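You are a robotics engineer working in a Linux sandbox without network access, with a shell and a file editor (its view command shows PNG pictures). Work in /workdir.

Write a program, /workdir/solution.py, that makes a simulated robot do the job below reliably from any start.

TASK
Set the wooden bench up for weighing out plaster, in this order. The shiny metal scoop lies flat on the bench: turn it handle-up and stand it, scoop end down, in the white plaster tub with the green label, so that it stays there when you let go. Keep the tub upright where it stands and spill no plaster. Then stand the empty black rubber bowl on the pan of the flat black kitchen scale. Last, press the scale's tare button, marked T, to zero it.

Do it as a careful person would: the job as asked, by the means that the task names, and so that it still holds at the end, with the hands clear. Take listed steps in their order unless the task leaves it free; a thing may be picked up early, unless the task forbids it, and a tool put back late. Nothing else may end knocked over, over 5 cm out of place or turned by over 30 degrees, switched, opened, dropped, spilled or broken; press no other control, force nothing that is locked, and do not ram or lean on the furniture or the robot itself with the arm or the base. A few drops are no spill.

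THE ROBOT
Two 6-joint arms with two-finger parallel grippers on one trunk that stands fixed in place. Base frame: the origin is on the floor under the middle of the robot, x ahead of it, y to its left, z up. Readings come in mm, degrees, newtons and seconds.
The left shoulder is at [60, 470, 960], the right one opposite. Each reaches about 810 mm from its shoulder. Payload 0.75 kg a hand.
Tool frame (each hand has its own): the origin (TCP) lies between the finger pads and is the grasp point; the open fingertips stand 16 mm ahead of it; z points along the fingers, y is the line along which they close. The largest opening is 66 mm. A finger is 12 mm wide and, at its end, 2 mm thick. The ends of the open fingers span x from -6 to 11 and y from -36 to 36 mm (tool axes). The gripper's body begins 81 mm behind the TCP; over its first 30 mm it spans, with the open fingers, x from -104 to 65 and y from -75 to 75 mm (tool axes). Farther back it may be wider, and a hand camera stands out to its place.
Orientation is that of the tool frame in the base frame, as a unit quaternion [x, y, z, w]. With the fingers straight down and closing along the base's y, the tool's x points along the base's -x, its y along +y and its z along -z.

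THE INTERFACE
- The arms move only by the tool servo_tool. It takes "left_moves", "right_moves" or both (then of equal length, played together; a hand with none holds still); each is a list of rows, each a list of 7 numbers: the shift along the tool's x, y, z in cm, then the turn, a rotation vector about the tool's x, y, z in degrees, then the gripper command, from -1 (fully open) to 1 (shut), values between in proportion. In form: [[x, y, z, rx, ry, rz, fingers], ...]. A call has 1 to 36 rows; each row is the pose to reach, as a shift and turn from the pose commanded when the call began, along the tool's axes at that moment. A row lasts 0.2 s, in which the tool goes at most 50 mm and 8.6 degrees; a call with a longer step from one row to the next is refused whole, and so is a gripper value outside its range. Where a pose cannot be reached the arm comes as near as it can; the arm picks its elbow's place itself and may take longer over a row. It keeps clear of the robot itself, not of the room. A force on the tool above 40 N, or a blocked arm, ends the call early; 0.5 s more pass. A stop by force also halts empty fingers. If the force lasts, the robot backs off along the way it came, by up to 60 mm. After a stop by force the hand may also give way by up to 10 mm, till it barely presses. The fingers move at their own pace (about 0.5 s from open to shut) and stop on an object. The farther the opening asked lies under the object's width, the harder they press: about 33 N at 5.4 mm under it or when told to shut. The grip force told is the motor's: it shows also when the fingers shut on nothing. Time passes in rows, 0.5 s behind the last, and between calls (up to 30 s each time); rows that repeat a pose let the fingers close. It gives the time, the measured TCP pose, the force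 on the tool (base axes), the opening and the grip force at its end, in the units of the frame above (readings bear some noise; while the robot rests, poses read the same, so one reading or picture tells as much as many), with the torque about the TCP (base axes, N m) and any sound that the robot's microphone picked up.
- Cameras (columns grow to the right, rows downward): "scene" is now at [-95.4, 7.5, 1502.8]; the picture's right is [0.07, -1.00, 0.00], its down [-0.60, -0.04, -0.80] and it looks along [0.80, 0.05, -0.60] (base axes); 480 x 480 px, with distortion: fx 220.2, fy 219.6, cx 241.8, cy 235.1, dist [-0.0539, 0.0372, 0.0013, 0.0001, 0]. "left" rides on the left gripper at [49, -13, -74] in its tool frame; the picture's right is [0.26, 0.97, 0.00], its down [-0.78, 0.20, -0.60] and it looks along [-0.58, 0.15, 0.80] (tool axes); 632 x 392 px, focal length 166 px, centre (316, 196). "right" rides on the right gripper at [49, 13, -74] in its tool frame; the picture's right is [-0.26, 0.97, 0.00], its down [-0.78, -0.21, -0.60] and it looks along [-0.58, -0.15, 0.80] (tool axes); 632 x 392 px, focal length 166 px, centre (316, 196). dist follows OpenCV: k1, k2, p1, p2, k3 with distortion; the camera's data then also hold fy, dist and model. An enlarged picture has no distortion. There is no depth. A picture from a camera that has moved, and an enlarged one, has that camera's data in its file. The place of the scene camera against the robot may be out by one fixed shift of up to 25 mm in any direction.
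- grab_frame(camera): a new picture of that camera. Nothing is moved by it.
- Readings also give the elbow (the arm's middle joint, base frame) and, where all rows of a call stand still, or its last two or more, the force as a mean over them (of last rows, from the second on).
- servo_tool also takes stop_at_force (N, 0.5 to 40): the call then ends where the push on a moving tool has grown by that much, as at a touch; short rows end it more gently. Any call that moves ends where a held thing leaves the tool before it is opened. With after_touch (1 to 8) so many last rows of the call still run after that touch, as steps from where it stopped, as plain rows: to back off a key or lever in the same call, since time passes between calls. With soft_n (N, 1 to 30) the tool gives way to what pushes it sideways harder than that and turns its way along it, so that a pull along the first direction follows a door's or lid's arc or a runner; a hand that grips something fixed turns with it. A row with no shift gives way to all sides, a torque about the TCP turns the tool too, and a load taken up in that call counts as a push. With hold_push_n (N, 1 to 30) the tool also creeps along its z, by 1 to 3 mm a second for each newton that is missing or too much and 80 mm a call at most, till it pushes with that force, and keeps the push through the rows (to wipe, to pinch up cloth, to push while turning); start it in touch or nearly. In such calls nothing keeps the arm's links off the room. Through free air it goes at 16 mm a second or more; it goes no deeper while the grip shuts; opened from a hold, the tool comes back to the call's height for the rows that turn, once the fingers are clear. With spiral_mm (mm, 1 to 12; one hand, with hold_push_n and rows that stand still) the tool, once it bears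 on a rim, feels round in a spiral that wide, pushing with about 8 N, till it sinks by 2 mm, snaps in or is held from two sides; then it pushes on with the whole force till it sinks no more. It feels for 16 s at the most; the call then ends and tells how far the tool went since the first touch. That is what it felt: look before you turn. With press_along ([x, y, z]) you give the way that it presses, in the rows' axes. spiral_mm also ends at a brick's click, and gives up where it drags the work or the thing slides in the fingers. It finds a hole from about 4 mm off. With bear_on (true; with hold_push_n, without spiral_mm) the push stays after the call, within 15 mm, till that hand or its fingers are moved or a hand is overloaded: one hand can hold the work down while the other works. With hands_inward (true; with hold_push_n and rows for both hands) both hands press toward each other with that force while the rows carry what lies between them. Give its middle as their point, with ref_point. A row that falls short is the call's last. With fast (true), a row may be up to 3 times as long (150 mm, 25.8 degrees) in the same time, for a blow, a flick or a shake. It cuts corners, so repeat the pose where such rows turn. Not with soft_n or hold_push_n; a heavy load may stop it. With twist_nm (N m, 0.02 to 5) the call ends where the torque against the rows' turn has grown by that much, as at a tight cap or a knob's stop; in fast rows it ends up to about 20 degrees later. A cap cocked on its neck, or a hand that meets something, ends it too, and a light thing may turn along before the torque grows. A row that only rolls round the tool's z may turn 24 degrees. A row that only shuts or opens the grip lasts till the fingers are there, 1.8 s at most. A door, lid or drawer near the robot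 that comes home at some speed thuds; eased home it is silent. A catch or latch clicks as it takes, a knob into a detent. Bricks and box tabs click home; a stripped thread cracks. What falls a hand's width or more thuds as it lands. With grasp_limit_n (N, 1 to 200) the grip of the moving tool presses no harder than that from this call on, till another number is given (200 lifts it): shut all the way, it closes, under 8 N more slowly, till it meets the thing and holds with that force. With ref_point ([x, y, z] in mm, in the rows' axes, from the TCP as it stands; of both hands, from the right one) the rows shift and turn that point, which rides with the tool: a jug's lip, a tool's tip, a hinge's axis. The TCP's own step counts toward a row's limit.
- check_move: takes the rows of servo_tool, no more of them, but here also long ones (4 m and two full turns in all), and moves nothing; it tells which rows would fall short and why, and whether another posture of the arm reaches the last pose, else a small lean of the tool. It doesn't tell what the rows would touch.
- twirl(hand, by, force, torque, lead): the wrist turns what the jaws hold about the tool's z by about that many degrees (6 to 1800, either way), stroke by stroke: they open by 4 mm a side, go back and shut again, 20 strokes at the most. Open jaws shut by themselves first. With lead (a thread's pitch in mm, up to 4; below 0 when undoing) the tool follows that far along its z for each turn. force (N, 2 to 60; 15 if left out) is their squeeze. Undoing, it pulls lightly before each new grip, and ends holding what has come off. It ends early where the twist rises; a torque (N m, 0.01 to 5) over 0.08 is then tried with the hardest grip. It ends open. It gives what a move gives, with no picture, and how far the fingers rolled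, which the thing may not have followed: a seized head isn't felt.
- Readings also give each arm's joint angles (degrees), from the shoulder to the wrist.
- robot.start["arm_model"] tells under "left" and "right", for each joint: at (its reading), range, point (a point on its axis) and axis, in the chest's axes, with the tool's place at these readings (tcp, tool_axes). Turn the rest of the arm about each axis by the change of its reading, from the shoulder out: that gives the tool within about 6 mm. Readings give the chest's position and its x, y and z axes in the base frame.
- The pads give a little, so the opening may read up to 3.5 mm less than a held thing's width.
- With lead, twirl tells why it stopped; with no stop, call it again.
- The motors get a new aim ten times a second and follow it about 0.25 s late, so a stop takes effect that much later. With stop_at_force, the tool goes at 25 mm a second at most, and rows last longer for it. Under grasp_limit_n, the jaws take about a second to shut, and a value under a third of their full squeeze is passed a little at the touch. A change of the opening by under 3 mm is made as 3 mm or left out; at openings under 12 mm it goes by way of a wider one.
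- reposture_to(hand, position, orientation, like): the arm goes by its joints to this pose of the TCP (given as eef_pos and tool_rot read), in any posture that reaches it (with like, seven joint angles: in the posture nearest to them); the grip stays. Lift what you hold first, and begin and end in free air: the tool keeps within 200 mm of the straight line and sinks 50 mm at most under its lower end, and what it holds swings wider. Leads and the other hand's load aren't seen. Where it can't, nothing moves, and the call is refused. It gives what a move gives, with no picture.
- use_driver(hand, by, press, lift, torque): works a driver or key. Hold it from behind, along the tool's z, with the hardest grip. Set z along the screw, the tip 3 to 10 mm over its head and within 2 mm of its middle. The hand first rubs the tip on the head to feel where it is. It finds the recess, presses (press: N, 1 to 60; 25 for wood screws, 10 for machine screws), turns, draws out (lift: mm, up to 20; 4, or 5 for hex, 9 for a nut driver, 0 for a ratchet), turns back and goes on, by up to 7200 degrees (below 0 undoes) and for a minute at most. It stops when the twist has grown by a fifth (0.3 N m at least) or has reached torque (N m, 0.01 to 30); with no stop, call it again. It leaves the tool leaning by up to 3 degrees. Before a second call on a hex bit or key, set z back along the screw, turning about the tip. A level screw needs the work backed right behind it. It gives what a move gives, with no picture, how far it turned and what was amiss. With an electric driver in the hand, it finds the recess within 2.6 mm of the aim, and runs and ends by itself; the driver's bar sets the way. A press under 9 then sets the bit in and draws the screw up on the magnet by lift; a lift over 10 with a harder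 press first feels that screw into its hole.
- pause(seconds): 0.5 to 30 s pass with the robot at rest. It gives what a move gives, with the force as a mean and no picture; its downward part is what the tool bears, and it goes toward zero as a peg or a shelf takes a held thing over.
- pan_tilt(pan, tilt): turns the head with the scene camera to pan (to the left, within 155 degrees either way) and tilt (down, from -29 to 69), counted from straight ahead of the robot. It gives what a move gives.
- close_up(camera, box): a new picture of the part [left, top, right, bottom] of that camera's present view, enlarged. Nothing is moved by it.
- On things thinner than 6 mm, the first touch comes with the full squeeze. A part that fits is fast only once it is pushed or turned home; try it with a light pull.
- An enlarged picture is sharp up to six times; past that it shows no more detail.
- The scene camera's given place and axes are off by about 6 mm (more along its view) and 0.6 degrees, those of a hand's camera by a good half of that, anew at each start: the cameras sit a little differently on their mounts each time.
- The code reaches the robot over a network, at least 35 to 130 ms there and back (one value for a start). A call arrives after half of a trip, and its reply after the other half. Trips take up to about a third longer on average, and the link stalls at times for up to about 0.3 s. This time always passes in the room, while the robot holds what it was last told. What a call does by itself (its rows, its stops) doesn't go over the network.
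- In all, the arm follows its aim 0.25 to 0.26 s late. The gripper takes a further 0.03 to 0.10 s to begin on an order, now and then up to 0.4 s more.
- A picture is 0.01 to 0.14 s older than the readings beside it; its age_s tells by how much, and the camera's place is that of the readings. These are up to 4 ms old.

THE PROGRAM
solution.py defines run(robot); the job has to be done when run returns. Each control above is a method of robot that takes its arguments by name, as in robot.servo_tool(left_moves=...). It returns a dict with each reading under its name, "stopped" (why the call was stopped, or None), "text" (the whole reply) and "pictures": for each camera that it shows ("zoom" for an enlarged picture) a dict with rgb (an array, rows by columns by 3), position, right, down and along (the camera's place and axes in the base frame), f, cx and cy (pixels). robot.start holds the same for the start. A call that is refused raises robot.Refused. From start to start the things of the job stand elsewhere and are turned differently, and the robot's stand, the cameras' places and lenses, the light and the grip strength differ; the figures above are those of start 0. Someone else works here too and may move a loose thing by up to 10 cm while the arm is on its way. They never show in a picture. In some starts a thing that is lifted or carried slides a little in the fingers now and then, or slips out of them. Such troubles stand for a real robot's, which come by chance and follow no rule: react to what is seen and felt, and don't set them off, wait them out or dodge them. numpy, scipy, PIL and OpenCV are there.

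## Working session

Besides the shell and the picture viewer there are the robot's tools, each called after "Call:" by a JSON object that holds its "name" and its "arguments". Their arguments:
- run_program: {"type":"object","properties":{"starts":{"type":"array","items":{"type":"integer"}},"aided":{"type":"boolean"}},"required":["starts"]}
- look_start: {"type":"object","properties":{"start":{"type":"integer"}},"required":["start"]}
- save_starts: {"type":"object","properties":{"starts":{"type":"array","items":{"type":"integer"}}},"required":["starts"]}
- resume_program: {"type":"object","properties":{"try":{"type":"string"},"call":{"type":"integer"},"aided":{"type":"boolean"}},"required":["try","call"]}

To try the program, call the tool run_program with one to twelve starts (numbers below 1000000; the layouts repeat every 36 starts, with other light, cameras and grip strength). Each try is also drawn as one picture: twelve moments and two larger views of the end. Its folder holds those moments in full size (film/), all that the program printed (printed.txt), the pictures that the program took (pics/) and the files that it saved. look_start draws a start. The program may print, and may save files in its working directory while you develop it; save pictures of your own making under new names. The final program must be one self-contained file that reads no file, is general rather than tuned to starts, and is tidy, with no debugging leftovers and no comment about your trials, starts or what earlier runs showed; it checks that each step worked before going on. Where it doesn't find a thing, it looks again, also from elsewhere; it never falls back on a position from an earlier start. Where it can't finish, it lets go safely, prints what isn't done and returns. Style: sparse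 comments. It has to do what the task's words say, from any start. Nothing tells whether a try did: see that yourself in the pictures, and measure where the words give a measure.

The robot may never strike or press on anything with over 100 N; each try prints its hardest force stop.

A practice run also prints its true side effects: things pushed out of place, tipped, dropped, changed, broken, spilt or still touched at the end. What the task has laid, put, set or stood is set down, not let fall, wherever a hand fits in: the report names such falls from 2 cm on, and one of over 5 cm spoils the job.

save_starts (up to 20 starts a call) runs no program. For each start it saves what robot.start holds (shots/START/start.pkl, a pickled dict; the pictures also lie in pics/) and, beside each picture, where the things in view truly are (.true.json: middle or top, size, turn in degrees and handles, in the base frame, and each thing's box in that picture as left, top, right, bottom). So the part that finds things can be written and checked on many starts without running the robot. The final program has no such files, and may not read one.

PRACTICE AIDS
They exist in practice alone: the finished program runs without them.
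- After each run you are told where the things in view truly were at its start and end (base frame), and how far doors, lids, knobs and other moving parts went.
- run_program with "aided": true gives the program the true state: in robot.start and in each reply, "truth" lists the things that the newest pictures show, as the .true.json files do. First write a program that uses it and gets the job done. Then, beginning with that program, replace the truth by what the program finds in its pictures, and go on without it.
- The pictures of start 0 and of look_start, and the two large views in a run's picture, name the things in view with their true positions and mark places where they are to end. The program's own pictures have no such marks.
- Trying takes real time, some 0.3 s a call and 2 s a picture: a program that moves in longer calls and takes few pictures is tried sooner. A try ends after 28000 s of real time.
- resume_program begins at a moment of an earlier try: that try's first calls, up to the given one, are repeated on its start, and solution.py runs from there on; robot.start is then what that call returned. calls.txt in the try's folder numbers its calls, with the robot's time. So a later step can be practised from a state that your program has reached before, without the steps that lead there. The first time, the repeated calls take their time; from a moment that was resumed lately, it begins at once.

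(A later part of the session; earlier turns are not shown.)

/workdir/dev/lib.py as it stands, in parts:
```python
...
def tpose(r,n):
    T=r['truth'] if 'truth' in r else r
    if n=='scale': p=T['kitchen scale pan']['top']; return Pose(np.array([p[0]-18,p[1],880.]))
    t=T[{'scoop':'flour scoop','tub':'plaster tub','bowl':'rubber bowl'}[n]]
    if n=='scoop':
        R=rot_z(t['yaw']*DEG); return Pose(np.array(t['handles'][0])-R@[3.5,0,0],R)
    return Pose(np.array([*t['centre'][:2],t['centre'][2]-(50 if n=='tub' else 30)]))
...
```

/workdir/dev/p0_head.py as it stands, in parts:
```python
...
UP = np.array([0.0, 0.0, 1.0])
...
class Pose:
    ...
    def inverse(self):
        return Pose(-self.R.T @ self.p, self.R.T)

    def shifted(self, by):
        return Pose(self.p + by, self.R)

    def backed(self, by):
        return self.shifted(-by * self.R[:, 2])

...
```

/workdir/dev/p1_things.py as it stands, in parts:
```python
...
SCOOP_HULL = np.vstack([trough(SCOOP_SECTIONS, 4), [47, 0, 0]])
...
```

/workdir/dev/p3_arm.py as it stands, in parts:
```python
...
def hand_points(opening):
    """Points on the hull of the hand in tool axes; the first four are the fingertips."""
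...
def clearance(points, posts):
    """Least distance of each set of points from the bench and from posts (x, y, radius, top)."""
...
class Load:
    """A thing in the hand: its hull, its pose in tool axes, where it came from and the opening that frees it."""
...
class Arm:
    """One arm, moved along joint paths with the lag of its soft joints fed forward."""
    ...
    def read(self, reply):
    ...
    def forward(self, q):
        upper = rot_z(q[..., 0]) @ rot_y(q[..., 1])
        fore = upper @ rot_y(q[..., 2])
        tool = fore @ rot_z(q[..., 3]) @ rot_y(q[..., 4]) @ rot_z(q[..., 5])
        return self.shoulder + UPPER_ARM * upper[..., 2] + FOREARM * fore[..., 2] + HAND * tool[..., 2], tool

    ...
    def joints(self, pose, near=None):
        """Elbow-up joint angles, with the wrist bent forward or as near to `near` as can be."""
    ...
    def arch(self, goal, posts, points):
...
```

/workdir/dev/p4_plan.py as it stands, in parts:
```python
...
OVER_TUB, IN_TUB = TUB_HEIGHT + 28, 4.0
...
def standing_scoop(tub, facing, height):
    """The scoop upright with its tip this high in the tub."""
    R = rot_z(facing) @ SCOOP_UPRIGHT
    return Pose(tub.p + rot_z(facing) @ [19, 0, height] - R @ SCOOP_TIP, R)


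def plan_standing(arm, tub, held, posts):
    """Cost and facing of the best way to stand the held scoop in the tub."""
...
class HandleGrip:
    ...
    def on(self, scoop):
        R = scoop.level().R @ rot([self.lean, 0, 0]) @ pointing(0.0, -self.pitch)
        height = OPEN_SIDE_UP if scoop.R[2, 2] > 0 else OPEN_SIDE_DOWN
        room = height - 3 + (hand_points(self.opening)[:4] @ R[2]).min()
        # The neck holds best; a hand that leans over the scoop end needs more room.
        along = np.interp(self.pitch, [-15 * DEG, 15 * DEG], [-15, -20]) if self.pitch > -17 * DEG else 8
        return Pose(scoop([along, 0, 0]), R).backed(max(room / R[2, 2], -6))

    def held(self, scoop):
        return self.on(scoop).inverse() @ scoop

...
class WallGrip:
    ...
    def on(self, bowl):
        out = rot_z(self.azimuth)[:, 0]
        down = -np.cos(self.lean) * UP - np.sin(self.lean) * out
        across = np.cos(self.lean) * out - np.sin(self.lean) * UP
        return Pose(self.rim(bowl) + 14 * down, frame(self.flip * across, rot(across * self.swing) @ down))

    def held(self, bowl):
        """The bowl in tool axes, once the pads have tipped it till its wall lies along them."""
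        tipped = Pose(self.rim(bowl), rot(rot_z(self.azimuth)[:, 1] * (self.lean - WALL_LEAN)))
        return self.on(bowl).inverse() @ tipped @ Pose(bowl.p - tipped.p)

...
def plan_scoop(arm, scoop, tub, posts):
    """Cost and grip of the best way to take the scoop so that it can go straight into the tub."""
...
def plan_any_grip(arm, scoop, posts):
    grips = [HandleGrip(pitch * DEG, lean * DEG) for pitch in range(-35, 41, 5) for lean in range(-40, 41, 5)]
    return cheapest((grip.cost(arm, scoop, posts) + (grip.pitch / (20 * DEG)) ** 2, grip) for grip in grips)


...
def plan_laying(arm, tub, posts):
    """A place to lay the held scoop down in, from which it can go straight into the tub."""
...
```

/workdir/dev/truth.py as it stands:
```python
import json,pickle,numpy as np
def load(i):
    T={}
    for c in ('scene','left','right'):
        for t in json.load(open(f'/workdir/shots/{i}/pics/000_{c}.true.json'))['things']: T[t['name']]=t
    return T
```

```bash
cd /workdir/dev && export OMP_NUM_THREADS=1 OPENBLAS_NUM_THREADS=1; cat > t22.py <<'EOF'
exec(open('/workdir/dev/lib.py').read())
from truth import load
class Rb: pass
np.set_printoptions(precision=0,suppress=True)
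for i in range(int(sys.argv[1]),36,2):
    r=Rb(); r.start=pickle.load(open(f'../shots/{i}/start.pkl','rb'))
    L=Arm(r,'left'); T=load(i)
    sc,tub,bowl,scale=[tpose(T,n) for n in ('scoop','tub','bowl','scale')]
    P=[(*tub.p[:2],63,981),(*bowl.p[:2],63,940),(*scale.p[:2],120,900)]
    c,g=plan_scoop(L,sc,tub,P)
    if c>9:
        c,g=plan_any_grip(L,sc,P); L.load=Load(SCOOP_HULL,g.held(sc),sc,50); sc=plan_laying(L,tub,P); c,g=plan_scoop(L,sc,tub,P)
    h=g.held(sc); c,b=plan_standing(L,tub,h,P)
    p0=g.on(sc).backed(15).shifted(35*UP); L.q=L.joints(p0); L.load=Load(SCOOP_HULL,h,sc,50)
    goal=standing_scoop(tub,b,OVER_TUB)@h.inverse()
    pts=np.vstack([hand_points(15),h(SCOOP_HULL)])
    q=L.arch(L.joints(goal),P,pts); p,R=L.forward(q)
    S=[Pose(a,B)@h for a,B in zip(p,R)]; n=len(S)
    land=[s([-35,0,0])[0]+s.R[0,0]*min(130,s.p[2]-900) for s in S]
    gap=min(clearance(Pose(s.p,s.R)(SCOOP_HULL),P[:1]) for s in S[n//4:])
    print(i,'x',[int(S[k]([-35,0,0])[0]) for k in (0,n//4,n//2,3*n//4,-1)],'z',[int(S[k].p[2]-880) for k in (0,n//4,n//2,3*n//4,-1)],'land',int(min(land)),'tubgap',int(gap))
EOF
(python t22.py 0 > /tmp/a0 & python t22.py 1 > /tmp/a1; wait); sort -n /tmp/a0 /tmp/a1
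```

```text
0 x [581, 595, 618, 647, 681] z [84, 160, 275, 337, 297] land 587 tubgap 27
1 x [503, 508, 528, 569, 605] z [81, 146, 250, 326, 297] land 414 tubgap 27
2 x [659, 664, 660, 663, 681] z [80, 176, 292, 344, 297] land 632 tubgap 27
3 x [560, 554, 526, 512, 525] z [78, 163, 269, 331, 297] land 508 tubgap 27
4 x [525, 535, 544, 582, 632] z [80, 186, 315, 367, 297] land 445 tubgap 27
5 x [581, 582, 571, 567, 587] z [79, 148, 251, 327, 297] land 527 tubgap 27
6 x [510, 509, 522, 572, 630] z [87, 181, 305, 363, 297] land 511 tubgap 27
7 x [563, 557, 528, 512, 525] z [76, 164, 266, 324, 297] land 460 tubgap 27
8 x [588, 570, 537, 526, 546] z [82, 158, 254, 323, 297] land 471 tubgap 27
9 x [657, 622, 545, 511, 529] z [84, 222, 350, 374, 297] land 507 tubgap 27
10 x [576, 544, 480, 460, 492] z [87, 190, 296, 353, 297] land 436 tubgap 27
11 x [600, 613, 627, 643, 664] z [82, 187, 301, 346, 297] land 638 tubgap 27
12 x [567, 552, 558, 590, 633] z [76, 157, 257, 322, 297] land 577 tubgap 27
13 x [508, 545, 600, 646, 681] z [81, 156, 267, 338, 297] land 457 tubgap 27
14 x [543, 520, 480, 478, 509] z [86, 187, 296, 352, 297] land 414 tubgap 27
15 x [565, 580, 609, 648, 681] z [77, 161, 277, 338, 297] land 584 tubgap 27
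16 x [646, 635, 611, 602, 618] z [82, 179, 285, 338, 297] land 507 tubgap 27
17 x [609, 591, 553, 545, 566] z [84, 159, 264, 330, 297] land 495 tubgap 27
18 x [554, 555, 554, 575, 618] z [84, 184, 307, 362, 297] land 514 tubgap 27
19 x [572, 573, 562, 571, 603] z [79, 204, 329, 366, 297] land 572 tubgap 27
20 x [547, 568, 607, 658, 701] z [80, 170, 281, 340, 297] land 548 tubgap 27
21 x [534, 548, 566, 588, 615] z [80, 162, 278, 336, 297] land 544 tubgap 27
22 x [628, 600, 545, 512, 521] z [82, 176, 277, 331, 297] land 447 tubgap 27
23 x [621, 599, 548, 512, 525] z [82, 199, 309, 352, 297] land 437 tubgap 27
24 x [566, 558, 543, 550, 574] z [83, 163, 270, 335, 297] land 452 tubgap 27
25 x [551, 567, 578, 594, 618] z [78, 164, 273, 337, 297] land 496 tubgap 27
26 x [647, 647, 632, 620, 632] z [81, 182, 298, 342, 297] land 612 tubgap 27
27 x [537, 516, 488, 498, 539] z [87, 193, 297, 353, 297] land 432 tubgap 27
28 x [563, 584, 614, 647, 675] z [77, 166, 282, 342, 297] land 585 tubgap 27
29 x [577, 574, 555, 558, 587] z [83, 204, 335, 372, 297] land 562 tubgap 27
30 x [535, 519, 482, 485, 521] z [87, 183, 301, 355, 297] land 445 tubgap 27
31 x [579, 612, 657, 690, 721] z [79, 158, 264, 335, 297] land 571 tubgap 27
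32 x [570, 540, 478, 485, 545] z [84, 264, 415, 427, 297] land 484 tubgap 27
33 x [646, 637, 608, 601, 619] z [79, 172, 287, 342, 297] land 593 tubgap 27
34 x [544, 540, 526, 540, 580] z [84, 181, 302, 358, 297] land 497 tubgap 27
35 x [607, 563, 488, 488, 548] z [84, 276, 420, 432, 297] land 493 tubgap 27
```

```bash
cd /workdir; ls; ls dev; wc -l dev/p*.py solution.py; cat dev/build.sh
```

```text
__pycache__
dev
m.png
m2.png
m_bowl.png
m_scale.png
m_scoop.png
m_tub.png
mont.py
pics
runs
shots
solution.py
start0
tab.py
aided.py
an1.py
an2.py
an3.py
an4.py
build.sh
e1.py
e2.py
ed.py
fin.py
g1.py
k0.py
kin.py
lg.sh
lib.py
mc.sh
mont.py
moves.py
p0_head.py
p1_things.py
p2_old.py
p2_vision.py
p3_arm.py
p4_old.py
p4_plan.py
p5_job.py
p5_old.py
reach.py
sf.py
show.py
spy.py
t1.py
t10.py
t11.py
t12.py
t13.py
t14.py
t15.py
t16.py
t17.py
t18.py
t19.py
t2.py
t20.py
t21.py
t22.py
t3.py
t4.py
t5.py
t6.py
t7.py
t8.py
t9.py
t_mc.py
t_plan.py
truth.py
util.py
v1.py
v2.py
v3.py
x1.py
x2.py
x3.py
x4.py
    91 dev/p0_head.py
    87 dev/p1_things.py
   161 dev/p2_old.py
   159 dev/p2_vision.py
   246 dev/p3_arm.py
   152 dev/p4_old.py
   222 dev/p4_plan.py
   422 dev/p5_job.py
   380 dev/p5_old.py
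  1289 solution.py
  3209 total
cd /workdir/dev; cat p0_head.py p1_things.py p2_vision.py p3_arm.py p4_plan.py p5_job.py $@ > ../solution.py; python -m py_compile ../solution.py; python -m pyflakes ../solution.py 2>/dev/null
```

```bash
cd /workdir/dev; cat p0_head.py p1_things.py
```

```text
"""Stand the scoop in the plaster tub, put the bowl on the scale and tare the scale."""
import itertools
from dataclasses import dataclass, field, replace

import cv2
import numpy as np
from scipy.signal import find_peaks
from scipy.spatial.transform import Rotation

# Lengths are in mm, angles in radians.
DEG = np.pi / 180
UP = np.array([0.0, 0.0, 1.0])
BENCH_Z = 880.0
# The part of the bench top that the arms can work on, and the part of that which is safe to put things down on.
WORK_LOW, WORK_HIGH = np.array([440.0, -600.0]), np.array([790.0, 600.0])
SAFE_LOW, SAFE_HIGH = WORK_LOW + [50, 35], WORK_HIGH - 35


class Failed(Exception):
    """A step could not be done."""


def unit(v):
    return v / np.linalg.norm(v, axis=-1, keepdims=True)


def wrap(a):
    return (a + np.pi) % (2 * np.pi) - np.pi


def rot_z(a):
    c, s, o = np.cos(a), np.sin(a), np.zeros(np.shape(a))
    return np.stack([c, -s, o, s, c, o, o, o, o + 1], -1).reshape(np.shape(a) + (3, 3))


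def rot_y(a):
    c, s, o = np.cos(a), np.sin(a), np.zeros(np.shape(a))
    return np.stack([c, o, s, o, o + 1, o, -s, o, c], -1).reshape(np.shape(a) + (3, 3))


def rot(vector):
    return Rotation.from_rotvec(vector).as_matrix()


def rotvec(matrix):
    return Rotation.from_matrix(matrix).as_rotvec()


def heading(v):
    return np.arctan2(v[1], v[0])


def frame(y, z):
    return np.stack([np.cross(y, z), y, z], -1)


def pointing(yaw, tilt):
    """Tool axes with the fingers swung out from straight down by tilt, toward yaw."""
    return rot_z(yaw) @ rot_y(np.pi - tilt)


@dataclass
class Pose:
    p: np.ndarray
    R: np.ndarray = field(default_factory=lambda: np.eye(3))

    def __matmul__(self, other):
        return Pose(self.p + self.R @ other.p, self.R @ other.R)

    def __call__(self, points):
        return self.p + np.asarray(points, float) @ self.R.T

    def inverse(self):
        return Pose(-self.R.T @ self.p, self.R.T)

    def shifted(self, by):
        return Pose(self.p + by, self.R)

    def backed(self, by):
        return self.shifted(-by * self.R[:, 2])

    def level(self):
        return Pose(self.p, rot_z(heading(self.R[:, 0])))

    def apart(self, other):
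        return np.linalg.norm(self.p - other.p)

    def angle_to(self, other):
        return np.linalg.norm(rotvec(self.R.T @ other.R))


# ---------------------------------------------------------------- the things

TUB_HEIGHT, BOWL_HEIGHT, RIM_RADIUS, SCALE_HEIGHT = 101.0, 60.0, 63.0, 18.0
PAN = np.array([18.0, 0.0, SCALE_HEIGHT])
DISPLAY = np.array([-86.0, 0.0, SCALE_HEIGHT])
BUTTON = np.array([-86.0, -55.0, SCALE_HEIGHT + 3])


@dataclass
class Shape:
    """An outline of convex parts, and how its inside differs from what is seen around it."""
    parts: list
    greyer: float = 0.0
    lighter: float = 0.0
    newer: float = 0.0
    unlike: float = 0.0
    weight: float = 1.0


def rings(*profile):
    """Circles (radius, z) about the z axis."""
    a = (np.arange(28) + 0.5) * 2 * np.pi / 28
    return np.vstack([np.stack([r * np.cos(a), r * np.sin(a), z + 0 * a], -1) for r, z in profile])


def trough(sections, steps):
    """Points round U-shaped cross-sections (x, half width, rim, bottom), from rim to rim."""
    a = np.linspace(0, np.pi, steps)
    return np.vstack([np.stack([x + 0 * a, w * np.sign(np.cos(a)) * np.abs(np.cos(a)) ** 0.85,
                                rim + (bottom - rim) * np.abs(np.sin(a)) ** 0.85], -1)
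                      for x, w, rim, bottom in sections])


def slab(length, width, corner, *levels):
    points = rings(*((corner, z) for z in levels))
    return points + np.sign(points) * [length / 2 - corner, width / 2 - corner, 0]


# The scoop's origin is on its handle's axis; x runs to the handle's end, z to the open side.
SCOOP_SECTIONS = ((-42, 35, 12, -21), (-110, 36, 14, -24), (-135, 35, 8, -25), (-155, 28, -2, -24),
                  (-166, 14, -11, -21), (-171, 3, -16, -18))
OPEN_SIDE_UP, OPEN_SIDE_DOWN = 25.0, 14.0  # the handle's height over the bench
SCOOP_TIP = np.array([-171.0, 0.0, -17.0])
SCOOP_BODY = trough(SCOOP_SECTIONS, 13)
SCOOP_HANDLE = [np.roll(rings(*profile), 1, axis=1) for profile in
                (((7, -42), (7, -12)), ((7, -12), (9, 15), (9.5, 35), (7.5, 44), (2, 47)))]
SCOOP_HULL = np.vstack([trough(SCOOP_SECTIONS, 4), [47, 0, 0]])
TUB_PARTS = [rings((54.5, 0), (60.5, 96)), rings((RIM_RADIUS, 96), (RIM_RADIUS, TUB_HEIGHT))]
BOWL_PARTS = [rings((55, 0), (59.5, 55)), rings((RIM_RADIUS, 55), (RIM_RADIUS, BOWL_HEIGHT))]
BOWL_HULL = rings((55, 0), (RIM_RADIUS, BOWL_HEIGHT))[::2]

# The scoop's outer walls mirror the bench, so with its open side up only the rim shows well.
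SCOOP = [Shape([trough(SCOOP_SECTIONS, 2), *SCOOP_HANDLE], greyer=0.8, unlike=0.4)]
SCOOP_UPTURNED = [Shape([SCOOP_BODY, *SCOOP_HANDLE], greyer=0.8, unlike=0.4)]
SCOOP_ALOFT = [Shape([SCOOP_BODY, *SCOOP_HANDLE], newer=1.0, unlike=0.2)]
TUB = [Shape(TUB_PARTS, greyer=1.0, lighter=0.6)]
BOWL = [Shape(BOWL_PARTS, lighter=-0.8, unlike=0.7), Shape([rings((56, BOWL_HEIGHT))], lighter=-2.0)]
SCALE = [Shape([slab(219, 170, 20, 10, SCALE_HEIGHT)], greyer=0.8, lighter=-0.4),
         Shape([DISPLAY + slab(24.5, 60.5, 0.1, 0)], lighter=1.0, weight=0.5)]


@dataclass
class Lie:
    """A way for a thing to lie: its look, the score that tells it, and how high and how turned it may be."""
    look: list
    sure: float
    yaws: range = range(1)
    height: float = 0.0
    roll: float = 0.0
    rocking: float = 0.0

    def at(self, x, y, yaw):
        return Pose(np.array([x, y, BENCH_Z + self.height]), rot_z(yaw) @ rot([self.roll, 0, 0]))

    def levelled(self, pose):
        return self.at(*pose.p[:2], heading(pose.R[:, 0]))

    def parts(self, pose):
        return [pose(part) for part in self.look[0].parts]


LIES = {"scale": [Lie(SCALE, 0.42, range(-75, 76, 15))], "tub": [Lie(TUB, 0.42)], "bowl": [Lie(BOWL, 0.52)],
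        "scoop": [Lie(SCOOP, 0.39, range(0, 360, 15), OPEN_SIDE_UP, 0.0, 8.0),
                  Lie(SCOOP_UPTURNED, 0.39, range(0, 360, 15), OPEN_SIDE_DOWN, np.pi, 6.0)]}
BOWL_ON_PAN = Lie(BOWL, 0.52, height=SCALE_HEIGHT)
```

```bash
cd /workdir/dev; cat p2_vision.py p3_arm.py
```

```text
# ---------------------------------------------------------------- vision

def tone_map(rgb):
    """Greyness (wood has the least), lightness and redness, in steps that tell things apart."""
    red, green, blue = np.log(cv2.GaussianBlur(rgb.astype(np.float32), None, 0.6) + 12).transpose(2, 0, 1)
    return np.dstack([(blue - green) / 0.13, (red + green + blue) / 1.5, (red - green) / 0.13])


def newness(tones, before):
    """How much each pixel has changed, allowing for a camera that has crept."""
    (dx, dy), _ = cv2.phaseCorrelate(*(cv2.GaussianBlur(t[..., 1], None, 1.0) for t in (before, tones)),
                                     cv2.createHanningWindow(tones.shape[1::-1], cv2.CV_32F))
    before = cv2.warpAffine(before, np.array([[1, 0, dx], [0, 1, dy]]), None, borderMode=cv2.BORDER_REPLICATE)
    change = cv2.GaussianBlur(tones - before, None, 0.8)
    change = ((change - np.median(change, axis=(0, 1))) ** 2).sum(-1)
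    edges = sum(cv2.GaussianBlur(slope ** 2, None, 1.5).sum(-1) for slope in np.gradient(before, axis=(0, 1)))
    return np.log1p(np.minimum(change / (6 * np.median(change) + 0.25 * edges + 1e-4), 20))


@dataclass
class View:
    """One picture, in which things are found by the contrast across their outlines."""
    picture: dict
    camera: Pose
    clear: np.ndarray
    before: "View" = None
    maps: dict = field(default_factory=dict)

    def behind(self, parts):
        """The view with whatever these convex parts cover left out."""
        clear = self.clear.copy()
        for part in parts:
            cv2.fillConvexPoly(clear, cv2.convexHull(self.project(part).astype(np.int32)), 0)
        return replace(self, clear=clear, maps={})

    def aligned(self, seen, pose):
        """The view with its camera moved so that what was seen lies at the pose."""
        return replace(self, camera=pose @ seen.inverse() @ self.camera)

    def project(self, points):
        local = (points - self.camera.p) @ self.camera.R
        xy = local[..., :2] / np.maximum(local[..., 2:], 5)
        if "dist" in self.picture:
            k1, k2 = self.picture["dist"][:2]
            r2 = np.minimum((xy ** 2).sum(-1, keepdims=True), 3)
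            xy = xy * (1 + k1 * r2 + k2 * r2 ** 2)
        return xy * self.picture["f"] + [self.picture["cx"], self.picture["cy"]]

    def box(self, points):
        size, uv = np.array(self.clear.shape[::-1]), self.project(points)
        low = np.clip(uv.min(0), 0, size - 20)
        return [int(v) for v in (*low, *np.clip(uv.max(0), low + 20, size))]

    def tones(self, points, blur):
        """Greyness, lightness, newness and visibility at these points, smoothed over blur mm."""
        if not self.maps:
            tones = tone_map(self.picture["rgb"])
            new = newness(tones, tone_map(self.before.picture["rgb"])) if self.before else 0 * self.clear
            self.maps["sharp"] = np.dstack([tones[..., :2], new, self.clear]).astype(np.float32)
        depth = (points.reshape(-1, 3)[::7].mean(0) - self.camera.p) @ self.camera.R[:, 2]
        level = int(np.clip(round(2 * np.log2(blur * self.picture["f"] / max(depth, 60))), -2, 8))
        if level not in self.maps:
            self.maps[level] = cv2.GaussianBlur(self.maps["sharp"], None, 2 ** (level / 2))
        uv = self.project(points).astype(np.float32).reshape(-1, points.shape[-2], 2)
        return cv2.remap(self.maps[level], uv, None, cv2.INTER_LINEAR).reshape(points.shape[:-1] + (4,))

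    def outline(self, shape, pose, count):
        """Points on the outline and their outward directions, in the thing's axes."""
        eye, hulls, loops = pose.inverse()(self.camera.p), [], []
        for part in shape.parts:
            uv = self.project(pose(part)).astype(np.float32)
            order = cv2.convexHull(uv, returnPoints=False)[:, 0]
            corners = part[np.append(order, order[0])]
            lengths = np.linalg.norm(np.diff(unit(corners - eye), axis=0), axis=1)
            hulls.append(uv[order])
            loops.append((corners, np.append(0, np.cumsum(lengths))))
        spacing, points, out = sum(marks[-1] for _, marks in loops) / count, [], []
        for corners, marks in loops:
            at = np.arange(spacing / 2, marks[-1], spacing)
            points.append(np.stack([np.interp(at, marks, column) for column in corners.T], -1))
            out.append(unit(np.cross(np.diff(corners, axis=0)[np.searchsorted(marks, at) - 1], points[-1] - eye)))
        points, out = np.vstack(points), np.vstack(out)
        beside, free = self.project(pose(points + 1.5 * out)), np.ones(len(points), bool)
        for hull in hulls:
            sides, spokes = np.roll(hull, -1, 0) - hull, beside[:, None] - hull
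            free &= (sides[:, 0] * spokes[..., 1] < sides[:, 1] * spokes[..., 0]).any(1)
        return points[free], out[free]

    def contrast(self, look, pose, least, reach=2.5, shifts=np.zeros((1, 3)), turns=np.eye(3), count=150):
        """How well the outline matches, up to 1, with the pose shifted and turned in its own axes.

        The score drops where less than the share `least` of the outline is in sight.
        """
        p, R = pose(shifts)[:, None], (pose.R @ turns).swapaxes(-1, -2)
        score, weight = np.zeros((2, len(shifts)))
        for shape in look:
            points, out = self.outline(shape, pose, count * shape.weight)
            if len(points):
                inside, outside = (self.tones(p + (points + s * reach * out) @ R, 0.6 * reach) for s in (-1, 1))
                step, seen = (inside - outside)[..., :3], (inside[..., 3] * outside[..., 3]) ** 2
                match = (1 - shape.unlike) * np.tanh(step @ [shape.greyer, shape.lighter, shape.newer])
                match += shape.unlike * np.tanh(2 * np.abs(step[..., 1]))
                score += shape.weight * (seen * match).mean(-1)
                weight += shape.weight * seen.mean(-1)
        return score / np.maximum(weight, least * sum(shape.weight for shape in look))


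def best(matches):
    """Of tuples that begin with a score, the highest."""
    return max(matches, key=lambda match: match[0])


def fit(views, look, pose, spread, coarse=8.0, least=0.4):
    """Score and pose of the best match near the pose; spread is in mm and degrees, in the thing's axes."""
    random = np.random.default_rng(0)
    spread = np.multiply(spread, [1, 1, 1, DEG, DEG, DEG])
    mean, scatter, now = np.zeros(6), np.eye(6), pose
    for reach in np.clip(np.geomspace(1.4 * coarse, 1.2, 14), 1.5, coarse):
        tries = random.multivariate_normal(mean, scatter, 400)
        turns = rot(mean[3:] * spread[3:]).T @ rot(tries[:, 3:] * spread[3:])
        shifts = ((tries - mean) * spread)[:, :3] @ pose.R.T @ now.R
        merit = np.mean([view.contrast(look, now, least, reach, shifts, turns) for view in views], 0)
        elite = tries[np.argsort(merit - 0.02 * np.log1p(tries ** 2).sum(1))[-32:]]
        mean, scatter = elite.mean(0), 0.3 * scatter + 0.9 * np.cov(elite.T)
        now = pose @ Pose(mean[:3] * spread[:3], rot(mean[3:] * spread[3:]))
    return np.mean([view.contrast(look, now, least) for view in views]), now


def settle(view, lie, near, within, loose=False, least=0.4):
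    """Fit a thing that lies near a pose. A hand's camera is loose: off in height and tilt as well."""
    tilt = 3.0 if loose else 0.0
    spread = [within, within, 2 * tilt, max(tilt, lie.rocking), tilt, 7.0 if len(lie.yaws) > 1 else 0.0]
    return fit([view], lie.look, lie.levelled(near), spread, within / 2, least)


def search(view, lie, low, high, loose=False):
    """Score and pose of the best match for a thing lying anywhere between two corners on the bench."""
    grid = np.array([(x, y, 0.0) for x in range(-55, 60, 10) for y in range(-55, 60, 10)])
    xs, ys = (np.arange(a + 60, b + 1, 120) for a, b in zip(low[:2], high[:2]))
    found = []
    for x, y, yaw in itertools.product(xs, ys, lie.yaws):
        pose = lie.at(x, y, yaw * DEG)
        scores = view.contrast(lie.look, pose, 0.8, 8.0, grid @ pose.R, count=60)
        found.append((scores.max(), pose.shifted(grid[scores.argmax()])))
    leads = []
    for _, pose in sorted(found, key=lambda entry: -entry[0]):
        if len(leads) < 4 and all(pose.apart(lead) > 40 or pose.angle_to(lead) > 40 * DEG for lead in leads):
            leads.append(pose)
    return best(settle(view, lie, lead, 12.0, loose, 0.7) for lead in leads)


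def shows_zero(view, scale):
    """Whether a line across the display meets just four strokes: two of the 0 and two of the g."""
    right, down = np.meshgrid(np.arange(-26, 26, 0.25), np.arange(-1.5, 2, 0.5))
    dark = -view.tones(scale(DISPLAY + np.dstack([-down, -right, 0 * down])), 0.5)[..., 1].mean(0)
    peaks, sizes = find_peaks(dark, prominence=0.01)
    strokes = right[0, peaks[sizes["prominences"] > 0.15 * sizes["prominences"].max(initial=0)]]
    return len(strokes) == 4 and 24 < np.ptp(strokes) < 32

# ---------------------------------------------------------------- arms

UPPER_ARM, FOREARM, HAND = 305.9, 300.0, 200.0
LONGEST = 598.0  # from the shoulder to the wrist
JOINT_ZERO = np.array([0, 11.3, -11.3, 0, 0, 0]) * DEG
JOINT_LOW = np.array([-170, -60, 0, -168, -100, -170]) * DEG
JOINT_HIGH = np.array([170, 78, 150, 168, 121, 170]) * DEG
# Friction and weight leave each joint this far off its command as it falls or rises (at 500 mm of reach).
LAG = np.array([[0.15, 2.6, 0.8, 0.3, 0.25, 0.17], [-0.15, 0.45, -0.05, -0.2, -0.2, -0.2]]) * DEG
WIDEST, EMPTY = 66.0, 0.7


def hand_points(opening):
    """Points on the hull of the hand in tool axes; the first four are the fingertips."""
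    w = opening / 2
    points = [(x, s * (w + out), z)
              for out, z, xs in ((2, 16, (-6, 11)), (20, -20, (-12, 16)), (42, -52, (-18, 20)))
              for x in xs for s in (-1, 1)]
    points += [(x, y, z) for x in (-40, 0, 40) for y in (-75, -38, 0, 38, 75) for z in (-81, -115)]
    points += [(x, y, z) for x in (-104, -72, 65) for y in (-35, 0, 35) for z in (-81, -115)]
    points += [(55, -15, -62), (55, 15, -62)]
    points += [(45 * np.cos(a), 45 * np.sin(a), z) for a in np.arange(8) * 45 * DEG for z in (-160, -215)]
    return np.array(points, float)


def finger_parts(opening):
    """A convex part round each finger, in tool axes."""
    sections = ((18, 7, 2), (-15, 13, 17), (-30, 14, 35), (-45, 19, 36), (-62, 21, 36))
    return [np.array([(x, s * (opening / 2 + out), z) for z, half, thick in sections
                      for x in (-half, half) for out in (-1, thick)]) for s in (-1, 1)]


def hand_parts(opening):
    return finger_parts(opening) + [hand_points(opening)[12:]]


def clearance(points, posts):
    """Least distance of each set of points from the bench and from posts (x, y, radius, top)."""
    gap = points[..., 2] - BENCH_Z
    for x, y, radius, top in posts:
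        side = np.hypot(points[..., 0] - x, points[..., 1] - y) - radius
        over = points[..., 2] - top
        outside = np.hypot(np.maximum(side, 0), np.maximum(over, 0))
        gap = np.minimum(gap, outside + np.minimum(np.maximum(side, over), 0))
    return gap.min(-1)


def tool_pose(reply, side):
    return Pose(np.array(reply[side + "_eef_pos"], float), Rotation.from_quat(reply[side + "_tool_rot"]).as_matrix())


@dataclass
class Load:
    """A thing in the hand: its hull, its pose in tool axes, where it came from and the opening that frees it."""
    hull: np.ndarray
    held: Pose
    source: Pose
    opening: float


class Arm:
    """One arm, moved along joint paths with the lag of its soft joints fed forward."""

    def __init__(self, robot, side):
        self.robot, self.side = robot, side
        start = robot.start
        self.shoulder = np.add(start["chest position"], start["arm_model"][side]["point"][1])
        self.signs = np.array([-1, 1, 1, -1, 1, -1]) if side == "left" else np.ones(6)
        self.load = None
        self.read(start)
        self.aim = self.pose
        self.aim_known = False
        self.rising = np.zeros(6, int)
        self.extra_lag = np.zeros((2, 6))
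        self.opening = WIDEST

    def read(self, reply):
        side = self.side
        self.reply = reply
        self.pose = tool_pose(reply, side)
        self.q = np.delete(reply[side + "_joint angles"], 2) * self.signs * DEG + JOINT_ZERO
        self.width = reply[side + "_width"]
        if self.load and self.width < EMPTY:
            self.load = None
            raise Failed(f"the {side} hand has lost its hold")

    def forward(self, q):
        upper = rot_z(q[..., 0]) @ rot_y(q[..., 1])
        fore = upper @ rot_y(q[..., 2])
        tool = fore @ rot_z(q[..., 3]) @ rot_y(q[..., 4]) @ rot_z(q[..., 5])
        return self.shoulder + UPPER_ARM * upper[..., 2] + FOREARM * fore[..., 2] + HAND * tool[..., 2], tool

    def stretch(self, pose):
        return np.linalg.norm(pose.backed(HAND).p - self.shoulder)

    def joints(self, pose, near=None):
        """Elbow-up joint angles, with the wrist bent forward or as near to `near` as can be."""
        wrist = pose.backed(HAND).p - self.shoulder
        span = min(np.linalg.norm(wrist), UPPER_ARM + FOREARM - 1.5)
        yaw, slope = heading(wrist), np.arccos(unit(wrist)[2])
        inner, outer = (np.arccos((a * a + span * span - b * b) / (2 * a * span))
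                        for a, b in ((UPPER_ARM, FOREARM), (FOREARM, UPPER_ARM)))
        m = (rot_z(yaw) @ rot_y(slope + outer)).T @ pose.R
        q = np.array([yaw, slope - inner, inner + outer, np.arctan2(m[1, 2], m[0, 2]),
                      np.arccos(np.clip(m[2, 2], -1, 1)), np.arctan2(m[2, 1], -m[2, 0])])
        if near is None:
            return q
        options = [near + wrap(c - near) for c in (q, q * [1, 1, 1, 1, -1, 1] + [0, 0, 0, np.pi, 0, np.pi])]
        return min(options, key=lambda c: np.abs(c - near).sum())

    def strain(self, *poses):
        """How awkward these poses are to pass through in turn: 0 if easy, inf if out of reach."""
        cost, q = 0.0, None
        for pose in poses:
            q, stretch = self.joints(pose, q), self.stretch(pose)
            margin = np.minimum(q - JOINT_LOW, JOINT_HIGH - q)[3:].min()
            if stretch > LONGEST or margin < 0:
                return np.inf
            awkward = [(stretch - 562) / 14, (stretch - 584) / 3, 2 - margin / (7 * DEG), 4 - abs(q[4]) / (7 * DEG)]
            cost = max(cost, (np.maximum(awkward, 0) ** 2).sum())
        return cost

    def commands(self, path):
        """What to ask of the joints so that they pass along the path."""
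        furthest = self.q
        for q in path:
            turned = np.where(self.rising, furthest - q, q - furthest) > 0.2 * DEG
            self.rising = self.rising ^ turned
            furthest = np.where(turned, q, np.where(self.rising, np.maximum(furthest, q), np.minimum(furthest, q)))
            reach = UPPER_ARM * np.sin(q[1]) + FOREARM * np.sin(q[1] + q[2])
            lag = self.rising.choose(LAG + self.extra_lag) * [1, reach / 500, 1, 1, 1, 1]
            yield np.clip(q - lag, JOINT_LOW, JOINT_HIGH)

    def follow(self, path, step=30.0, turn=6.0, free=True):
        """Run along the joint path. False if a force ended the move early."""
        begin, poses = self.q, [self.aim]
        for p, R in zip(*self.forward(np.array(list(self.commands(path))))):
            last = poses[-1]
            spin = rotvec(last.R.T @ R)
            n = int(max(np.linalg.norm(p - last.p) / step, np.linalg.norm(spin) / (turn * DEG))) + 1
            poses += [Pose(last.p + (p - last.p) * k / n, last.R @ rot(spin * k / n)) for k in range(1, n + 1)]
        poses = poses[1:] + poses[-1:]
        if not all(self.send(poses[i:i + 35]) for i in range(0, len(poses), 35)):
            return False
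        miss = self.q - path[-1]
        if np.abs(miss).max() > 4 * DEG:
            self.aim_known = False
        elif free:
            learn = (np.abs(self.q - begin) > 0.5 * DEG) * np.array([1, 1, 1, 0, 0, 0])
            self.extra_lag[self.rising, range(6)] += 0.35 * learn * np.clip(miss, -0.6 * DEG, 0.6 * DEG)
        return True

    def send(self, poses):
        back = self.aim.inverse()
        grip = 1 - 2 * self.opening / WIDEST
        rows = [[*(step.p / 10), *(rotvec(step.R) / DEG), grip] for step in (back @ pose for pose in poses)]
        reply = self.robot.servo_tool(**{self.side + "_moves": np.array(rows).tolist()})
        self.aim = poses[-1]
        if reply["stopped"]:
            self.aim, self.aim_known = tool_pose(reply, self.side), False
        self.read(reply)
        return not reply["stopped"]

    def reposture(self, q):
        """Go to these joints by an absolute move, after which the commanded pose is known."""
        p, R = self.forward(q)
        like = np.insert((q - JOINT_ZERO) * self.signs / DEG, 2, 0)
        self.read(self.robot.reposture_to(hand=self.side, position=p.tolist(), like=like.tolist(),
                                          orientation=Rotation.from_matrix(R).as_quat().tolist()))
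        self.aim, self.aim_known = Pose(p, R), not self.reply["stopped"]

    def fingers(self, opening):
        self.opening = opening
        self.send([self.aim] * 3)

    def release(self, opening):
        self.load = None
        self.fingers(opening)

    def line(self, goal, step=20.0):
        begin, spin = self.pose, rotvec(self.pose.R.T @ goal.R)
        n = int(max(np.linalg.norm(goal.p - begin.p) / (0.8 * step), np.linalg.norm(spin) / (4 * DEG))) + 1
        path = [self.q]
        for k in range(1, n + 1):
            between = Pose(begin.p + (goal.p - begin.p) * k / n, begin.R @ rot(spin * k / n))
            path.append(self.joints(between, path[-1]))
        return self.follow(path[1:])

    def reach(self, goal, within=4.0):
        """Go straight to the goal and work off what the joints fall short by."""
        for _ in range(3):
            if not (self.line(goal) or self.line(goal)):
                raise Failed(f"the {self.side} hand has met something")
            if self.pose.apart(goal) < within:
                break

    def feel(self, goal, beyond, step=6.0, lag=9.0):
        """Creep down to the goal and on, till something clicks or the soft arm lags behind. Tells if it did."""
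        for height in np.arange(self.pose.p[2] - goal.p[2] - step, -beyond - step / 2, -step):
            target = goal.shifted(height * UP)
            # Friction alone can pass for a force on a stretched arm, so one stop is not yet a touch.
            moved = any(self.follow([self.joints(target, self.q)], step=5.0, free=False) for _ in range(2))
            if not moved or self.pose.p[2] - target.p[2] > lag or self.heard("click"):
                return True
        return False

    def heard(self, sound):
        return any(line.startswith("heard") and sound in line for line in self.reply["text"].splitlines())

    def travel(self, goal, posts):
        """Swing over to the goal, arching as high as it takes to clear the posts."""
        points = hand_points(max(self.width, self.opening))
        if self.load:
            points = np.vstack([points, self.load.held(self.load.hull)])
        q = self.joints(goal)
        for _ in range(2):
            if not self.aim_known:
                self.reposture(next(self.commands([self.q])))
            if self.follow(self.arch(q, posts, points)) and self.aim_known:
                return
        raise Failed(f"the {self.side} arm is held up on its way")

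    def arch(self, goal, posts, points):
        def path(n, raised, folded):
            t = np.linspace(0, 1, n + 1)[:, None]
            bump = np.sin(np.pi * t) * np.array([0, -raised, folded, 0, 0, 0])
            return self.q + (goal - self.q) * t * t * (3 - 2 * t) + bump

        def cost(shape):
            q = path(24, *shape)
            if q[:, 2].min() < min(self.q[2], goal[2], 50 * DEG) - 2 * DEG:
                return np.inf
            p, R = self.forward(q)
            swept = p[:, None] + points @ R.transpose(0, 2, 1)
            gaps = clearance(swept, posts)
            wanted = np.minimum(45, np.minimum(gaps[0] + 4 * np.arange(25), gaps[-1] + 4 * np.arange(25)[::-1]))
            beyond = swept[..., 0].max() - swept[[0, -1], :, 0].max()
            return max(0, (wanted - gaps).max()) + 0.3 * max(0, beyond) + (shape[0] + abs(shape[1])) / (8 * DEG)

        shape = min(itertools.product(np.arange(0, 50, 5) * DEG, np.arange(-20, 41, 10) * DEG), key=cost)
        p, R = self.forward(path(24, *shape))
        pace = max(np.linalg.norm(np.diff(p, axis=0), axis=1).max() / 28,
                   np.linalg.norm(rotvec(R[:-1].transpose(0, 2, 1) @ R[1:]), axis=1).max() / (5.5 * DEG))
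        return path(int(24 * pace) + 2, *shape)[1:]
```

```bash
cd /workdir/dev; cat p4_plan.py
```

```text
# ---------------------------------------------------------------- planning

SCOOP_UPRIGHT = rot_y(-96 * DEG)
OVER_TUB, IN_TUB = TUB_HEIGHT + 28, 4.0
BOWL_OPENING, WALL_LEAN = 48.0, 5 * DEG


def ranked(options):
    """Tuples that begin with a cost, the cheapest first."""
    return sorted(options, key=lambda option: option[0])


def cheapest(options):
    return min(options, key=lambda option: option[0], default=(np.inf, None))


def crowding(poses, points, posts, wanted=25.0):
    """A cost for coming nearer than wanted to the bench or the posts, or for reaching past the work area."""
    placed = np.vstack([pose(points) for pose in poses])
    gap = clearance(placed, posts)
    if gap < 4:
        return np.inf
    return max(0, (wanted - gap) / 7) ** 2 + max(0, (placed[:, 0].max() - WORK_HIGH[0]) / 15) ** 2


def standing_scoop(tub, facing, height):
    """The scoop upright with its tip this high in the tub."""
    R = rot_z(facing) @ SCOOP_UPRIGHT
    return Pose(tub.p + rot_z(facing) @ [19, 0, height] - R @ SCOOP_TIP, R)


def plan_standing(arm, tub, held, posts):
    """Cost and facing of the best way to stand the held scoop in the tub."""
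    grip, plan = held.inverse(), (np.inf, 0.0)
    ahead = heading(tub.p - arm.shoulder) - heading((SCOOP_UPRIGHT @ grip.R)[:, 2])
    for swing in np.arange(-50, 31, 5) * DEG:
        facing = ahead + np.sign(arm.shoulder[1]) * swing
        over, down = (standing_scoop(tub, facing, height) @ grip for height in (OVER_TUB, IN_TUB))
        cost = arm.strain(over, down) + abs(swing + 25 * DEG) / (20 * DEG)
        if cost < plan[0]:
            plan = min(plan, (cost + crowding([down], hand_points(50), posts), facing))
    return plan


def plan_watch(arm, tub):
    """A pose from which the hand's camera sees the tub from the side, across the scene camera's view."""
    options = []
    for bearing, distance in itertools.product(np.arange(30, 101, 5) * DEG, range(220, 471, 25)):
        yaw = -np.sign(arm.shoulder[1]) * bearing
        tool = Pose(tub.p + rot_z(yaw) @ [-distance, 0, 230], pointing(yaw, 65 * DEG))
        cost = arm.strain(tool) + ((bearing - 75 * DEG) / (15 * DEG)) ** 2 + ((distance - 250) / 80) ** 2
        options.append((cost, tool))
    return cheapest(options)[1]


@dataclass
class HandleGrip:
    """A grip on the lying scoop's handle, pitched toward the scoop end and leaning about the handle."""
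    pitch: float
    lean: float = 0.0
    widths = (9.0, 24.0)

    @property
    def opening(self):
        return float(np.interp(abs(self.lean), [0, 35 * DEG], [50, 36]))

    def on(self, scoop):
        R = scoop.level().R @ rot([self.lean, 0, 0]) @ pointing(0.0, -self.pitch)
        height = OPEN_SIDE_UP if scoop.R[2, 2] > 0 else OPEN_SIDE_DOWN
        room = height - 3 + (hand_points(self.opening)[:4] @ R[2]).min()
        # The neck holds best; a hand that leans over the scoop end needs more room.
        along = np.interp(self.pitch, [-15 * DEG, 15 * DEG], [-15, -20]) if self.pitch > -17 * DEG else 8
        return Pose(scoop([along, 0, 0]), R).backed(max(room / R[2, 2], -6))

    def held(self, scoop):
        return self.on(scoop).inverse() @ scoop

    def hover(self, scoop):
        return self.on(scoop).shifted(-52 * replace(self, pitch=max(self.pitch, 0)).on(scoop).R[:, 2])

    def looks(self, scoop):
        return [self.hover(scoop).backed(back).shifted(-ahead * scoop.R[:, 0])
                for back in (40, 20, 60) for ahead in (70, 40, 0)]

    def cost(self, arm, scoop, posts):
        poses = [self.on(scoop), self.hover(scoop)]
        cost = arm.strain(*poses) + (self.lean / (14 * DEG)) ** 2
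        return cost + crowding(poses, hand_points(self.opening)[8:], posts) if cost < np.inf else cost


@dataclass
class WallGrip:
    """A grip on the bowl's wall, swung along the wall and leaning out from it."""
    azimuth: float
    swing: float
    lean: float
    flip: float
    widths = (EMPTY, 12.0)

    @property
    def opening(self):
        return float(np.interp(self.lean, [20 * DEG, 45 * DEG], [BOWL_OPENING, WIDEST]))

    def rim(self, bowl):
        return bowl.p + rot_z(self.azimuth) @ [57.5, 0, BOWL_HEIGHT]

    def on(self, bowl):
        out = rot_z(self.azimuth)[:, 0]
        down = -np.cos(self.lean) * UP - np.sin(self.lean) * out
        across = np.cos(self.lean) * out - np.sin(self.lean) * UP
        return Pose(self.rim(bowl) + 14 * down, frame(self.flip * across, rot(across * self.swing) @ down))

    def held(self, bowl):
        """The bowl in tool axes, once the pads have tipped it till its wall lies along them."""
        tipped = Pose(self.rim(bowl), rot(rot_z(self.azimuth)[:, 1] * (self.lean - WALL_LEAN)))
        return self.on(bowl).inverse() @ tipped @ Pose(bowl.p - tipped.p)

    def hover(self, bowl):
        return self.on(bowl).backed(25).shifted(30 * UP)

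    def looks(self, bowl):
        return [self.hover(bowl).backed(back).shifted(up * UP) for back in (45, 25, 65) for up in (10, 0)]

    def cost(self, arm, bowl, posts):
        poses = [self.on(bowl), self.hover(bowl)]
        cost = arm.strain(*poses) + (self.swing / (25 * DEG)) ** 2 + ((self.lean - WALL_LEAN) / (12 * DEG)) ** 2
        if cost == np.inf:
            return cost
        cost += (arm.joints(poses[0])[5] / (150 * DEG)) ** 2
        return cost + crowding(poses, hand_points(self.opening)[4:], posts, 30)


def plan_scoop(arm, scoop, tub, posts):
    """Cost and grip of the best way to take the scoop so that it can go straight into the tub."""
    plan = (np.inf, None)
    for pitch in np.arange(0, 36, 5) * DEG:
        standing = plan_standing(arm, tub, HandleGrip(pitch).held(scoop), posts)[0]
        standing += abs(pitch - 20 * DEG) / (20 * DEG)
        if standing < plan[0]:
            grips = [HandleGrip(pitch, lean) for lean in np.arange(-25, 26, 5) * DEG]
            plan = cheapest([plan] + [(standing + grip.cost(arm, scoop, posts), grip) for grip in grips])
    return plan


def plan_any_grip(arm, scoop, posts):
    grips = [HandleGrip(pitch * DEG, lean * DEG) for pitch in range(-35, 41, 5) for lean in range(-40, 41, 5)]
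    return cheapest((grip.cost(arm, scoop, posts) + (grip.pitch / (20 * DEG)) ** 2, grip) for grip in grips)


def free_places(arm, posts, turn):
    """Costs and poses for putting the arm's load down on the bench, turned by steps from how it lay."""
    source, grip, hull = arm.load.source, arm.load.held.inverse(), arm.load.hull
    z = BENCH_Z - (hull @ source.R[2]).min()
    for x, y, yaw in itertools.product(range(550, 676, 25), range(-320, 321, 40), np.arange(-np.pi, np.pi, turn)):
        place = Pose(np.array([x, source.p[1] + y, z]), rot_z(yaw) @ source.R)
        points, tool = place(hull), place @ grip
        if (points[:, :2] > SAFE_LOW).all() and (points[:, :2] < SAFE_HIGH).all():
            cost = arm.strain(tool, tool.backed(50)) + abs(yaw) / (90 * DEG) + place.apart(source) / 150
            if cost < 8:
                cost += crowding([tool], hand_points(50)[8:], posts, 35)
                yield cost + crowding([place.shifted(45 * UP)], hull, [(*post[:3], np.inf) for post in posts], 35), place


def plan_laying(arm, tub, posts):
    """A place to lay the held scoop down in, from which it can go straight into the tub."""
    options = [(cost + HandleGrip(15 * DEG).cost(arm, place, posts), place)
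               for cost, place in free_places(arm, posts, 20 * DEG)]
    for cost, place in ranked(options)[:6]:
        if cost + plan_scoop(arm, place, tub, posts)[0] < np.inf:
            return place
    raise Failed("there is no place to lay the scoop down for a better grip")


def plan_setting(arm, spot, held, posts):
    """Cost and pose of the best way to stand the held bowl on the spot."""
    plan = (np.inf, None)
    for yaw in np.arange(0, 360, 15) * DEG:
        place = Pose(spot, rot_z(yaw))
        tool = place @ held.inverse()
        poses = [tool, tool.shifted(35 * UP), tool.backed(25).shifted(35 * UP)]
        cost = arm.strain(*poses) + (arm.joints(tool)[5] / (150 * DEG)) ** 2
        if cost < plan[0]:
            plan = cheapest([plan, (cost + crowding(poses, hand_points(BOWL_OPENING)[4:], posts, 30), place)])
    return plan


def wall_grips(arm, bowl, posts):
    """Costs and grips for taking the bowl, the best first."""
    grips = itertools.starmap(WallGrip, itertools.product(
        np.arange(0, 360, 10) * DEG, np.arange(-50, 51, 10) * DEG, np.arange(5, 56, 10) * DEG, (1, -1)))
    return ranked((grip.cost(arm, bowl, posts), grip) for grip in grips if arm.stretch(grip.on(bowl)) < LONGEST)


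def plan_bowl(arm, bowl, spot, posts):
    """Cost and grip of the best way to take the bowl to the spot."""
    plan = (np.inf, None)
    for cost, grip in wall_grips(arm, bowl, posts)[:30]:
        if cost < plan[0]:
            plan = cheapest([plan, (cost + plan_setting(arm, spot, grip.held(bowl), posts)[0], grip)])
    return plan


def plan_handover(arm, other, posts):
    """A place to put the held bowl down in, near the other arm."""
    shoulder = Pose(other.shoulder)
    cost, place = cheapest((cost + place.apart(shoulder) / 15, place) for cost, place in free_places(arm, posts, 30 * DEG)
                           if place.apart(shoulder) < arm.load.source.apart(shoulder) - 20)
    if cost == np.inf:
        raise Failed("there is no place to put the bowl down for the other hand")
    return place


def plan_press(arm, button, posts):
    """Cost and tool pose with the shut fingertips on the button."""
    options = []
    for tilt, roll in itertools.product(np.arange(0, 41, 5) * DEG, np.arange(-60, 61, 30) * DEG):
        tool = Pose(button, pointing(heading(button - arm.shoulder), tilt) @ rot_z(roll)).backed(16)
        cost = arm.strain(tool, tool.shifted(100 * UP)) + (tilt / (10 * DEG)) ** 2 + abs(roll)
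        options.append((cost + crowding([tool], hand_points(0)[4:], posts), tool))
    return cheapest(options)
```

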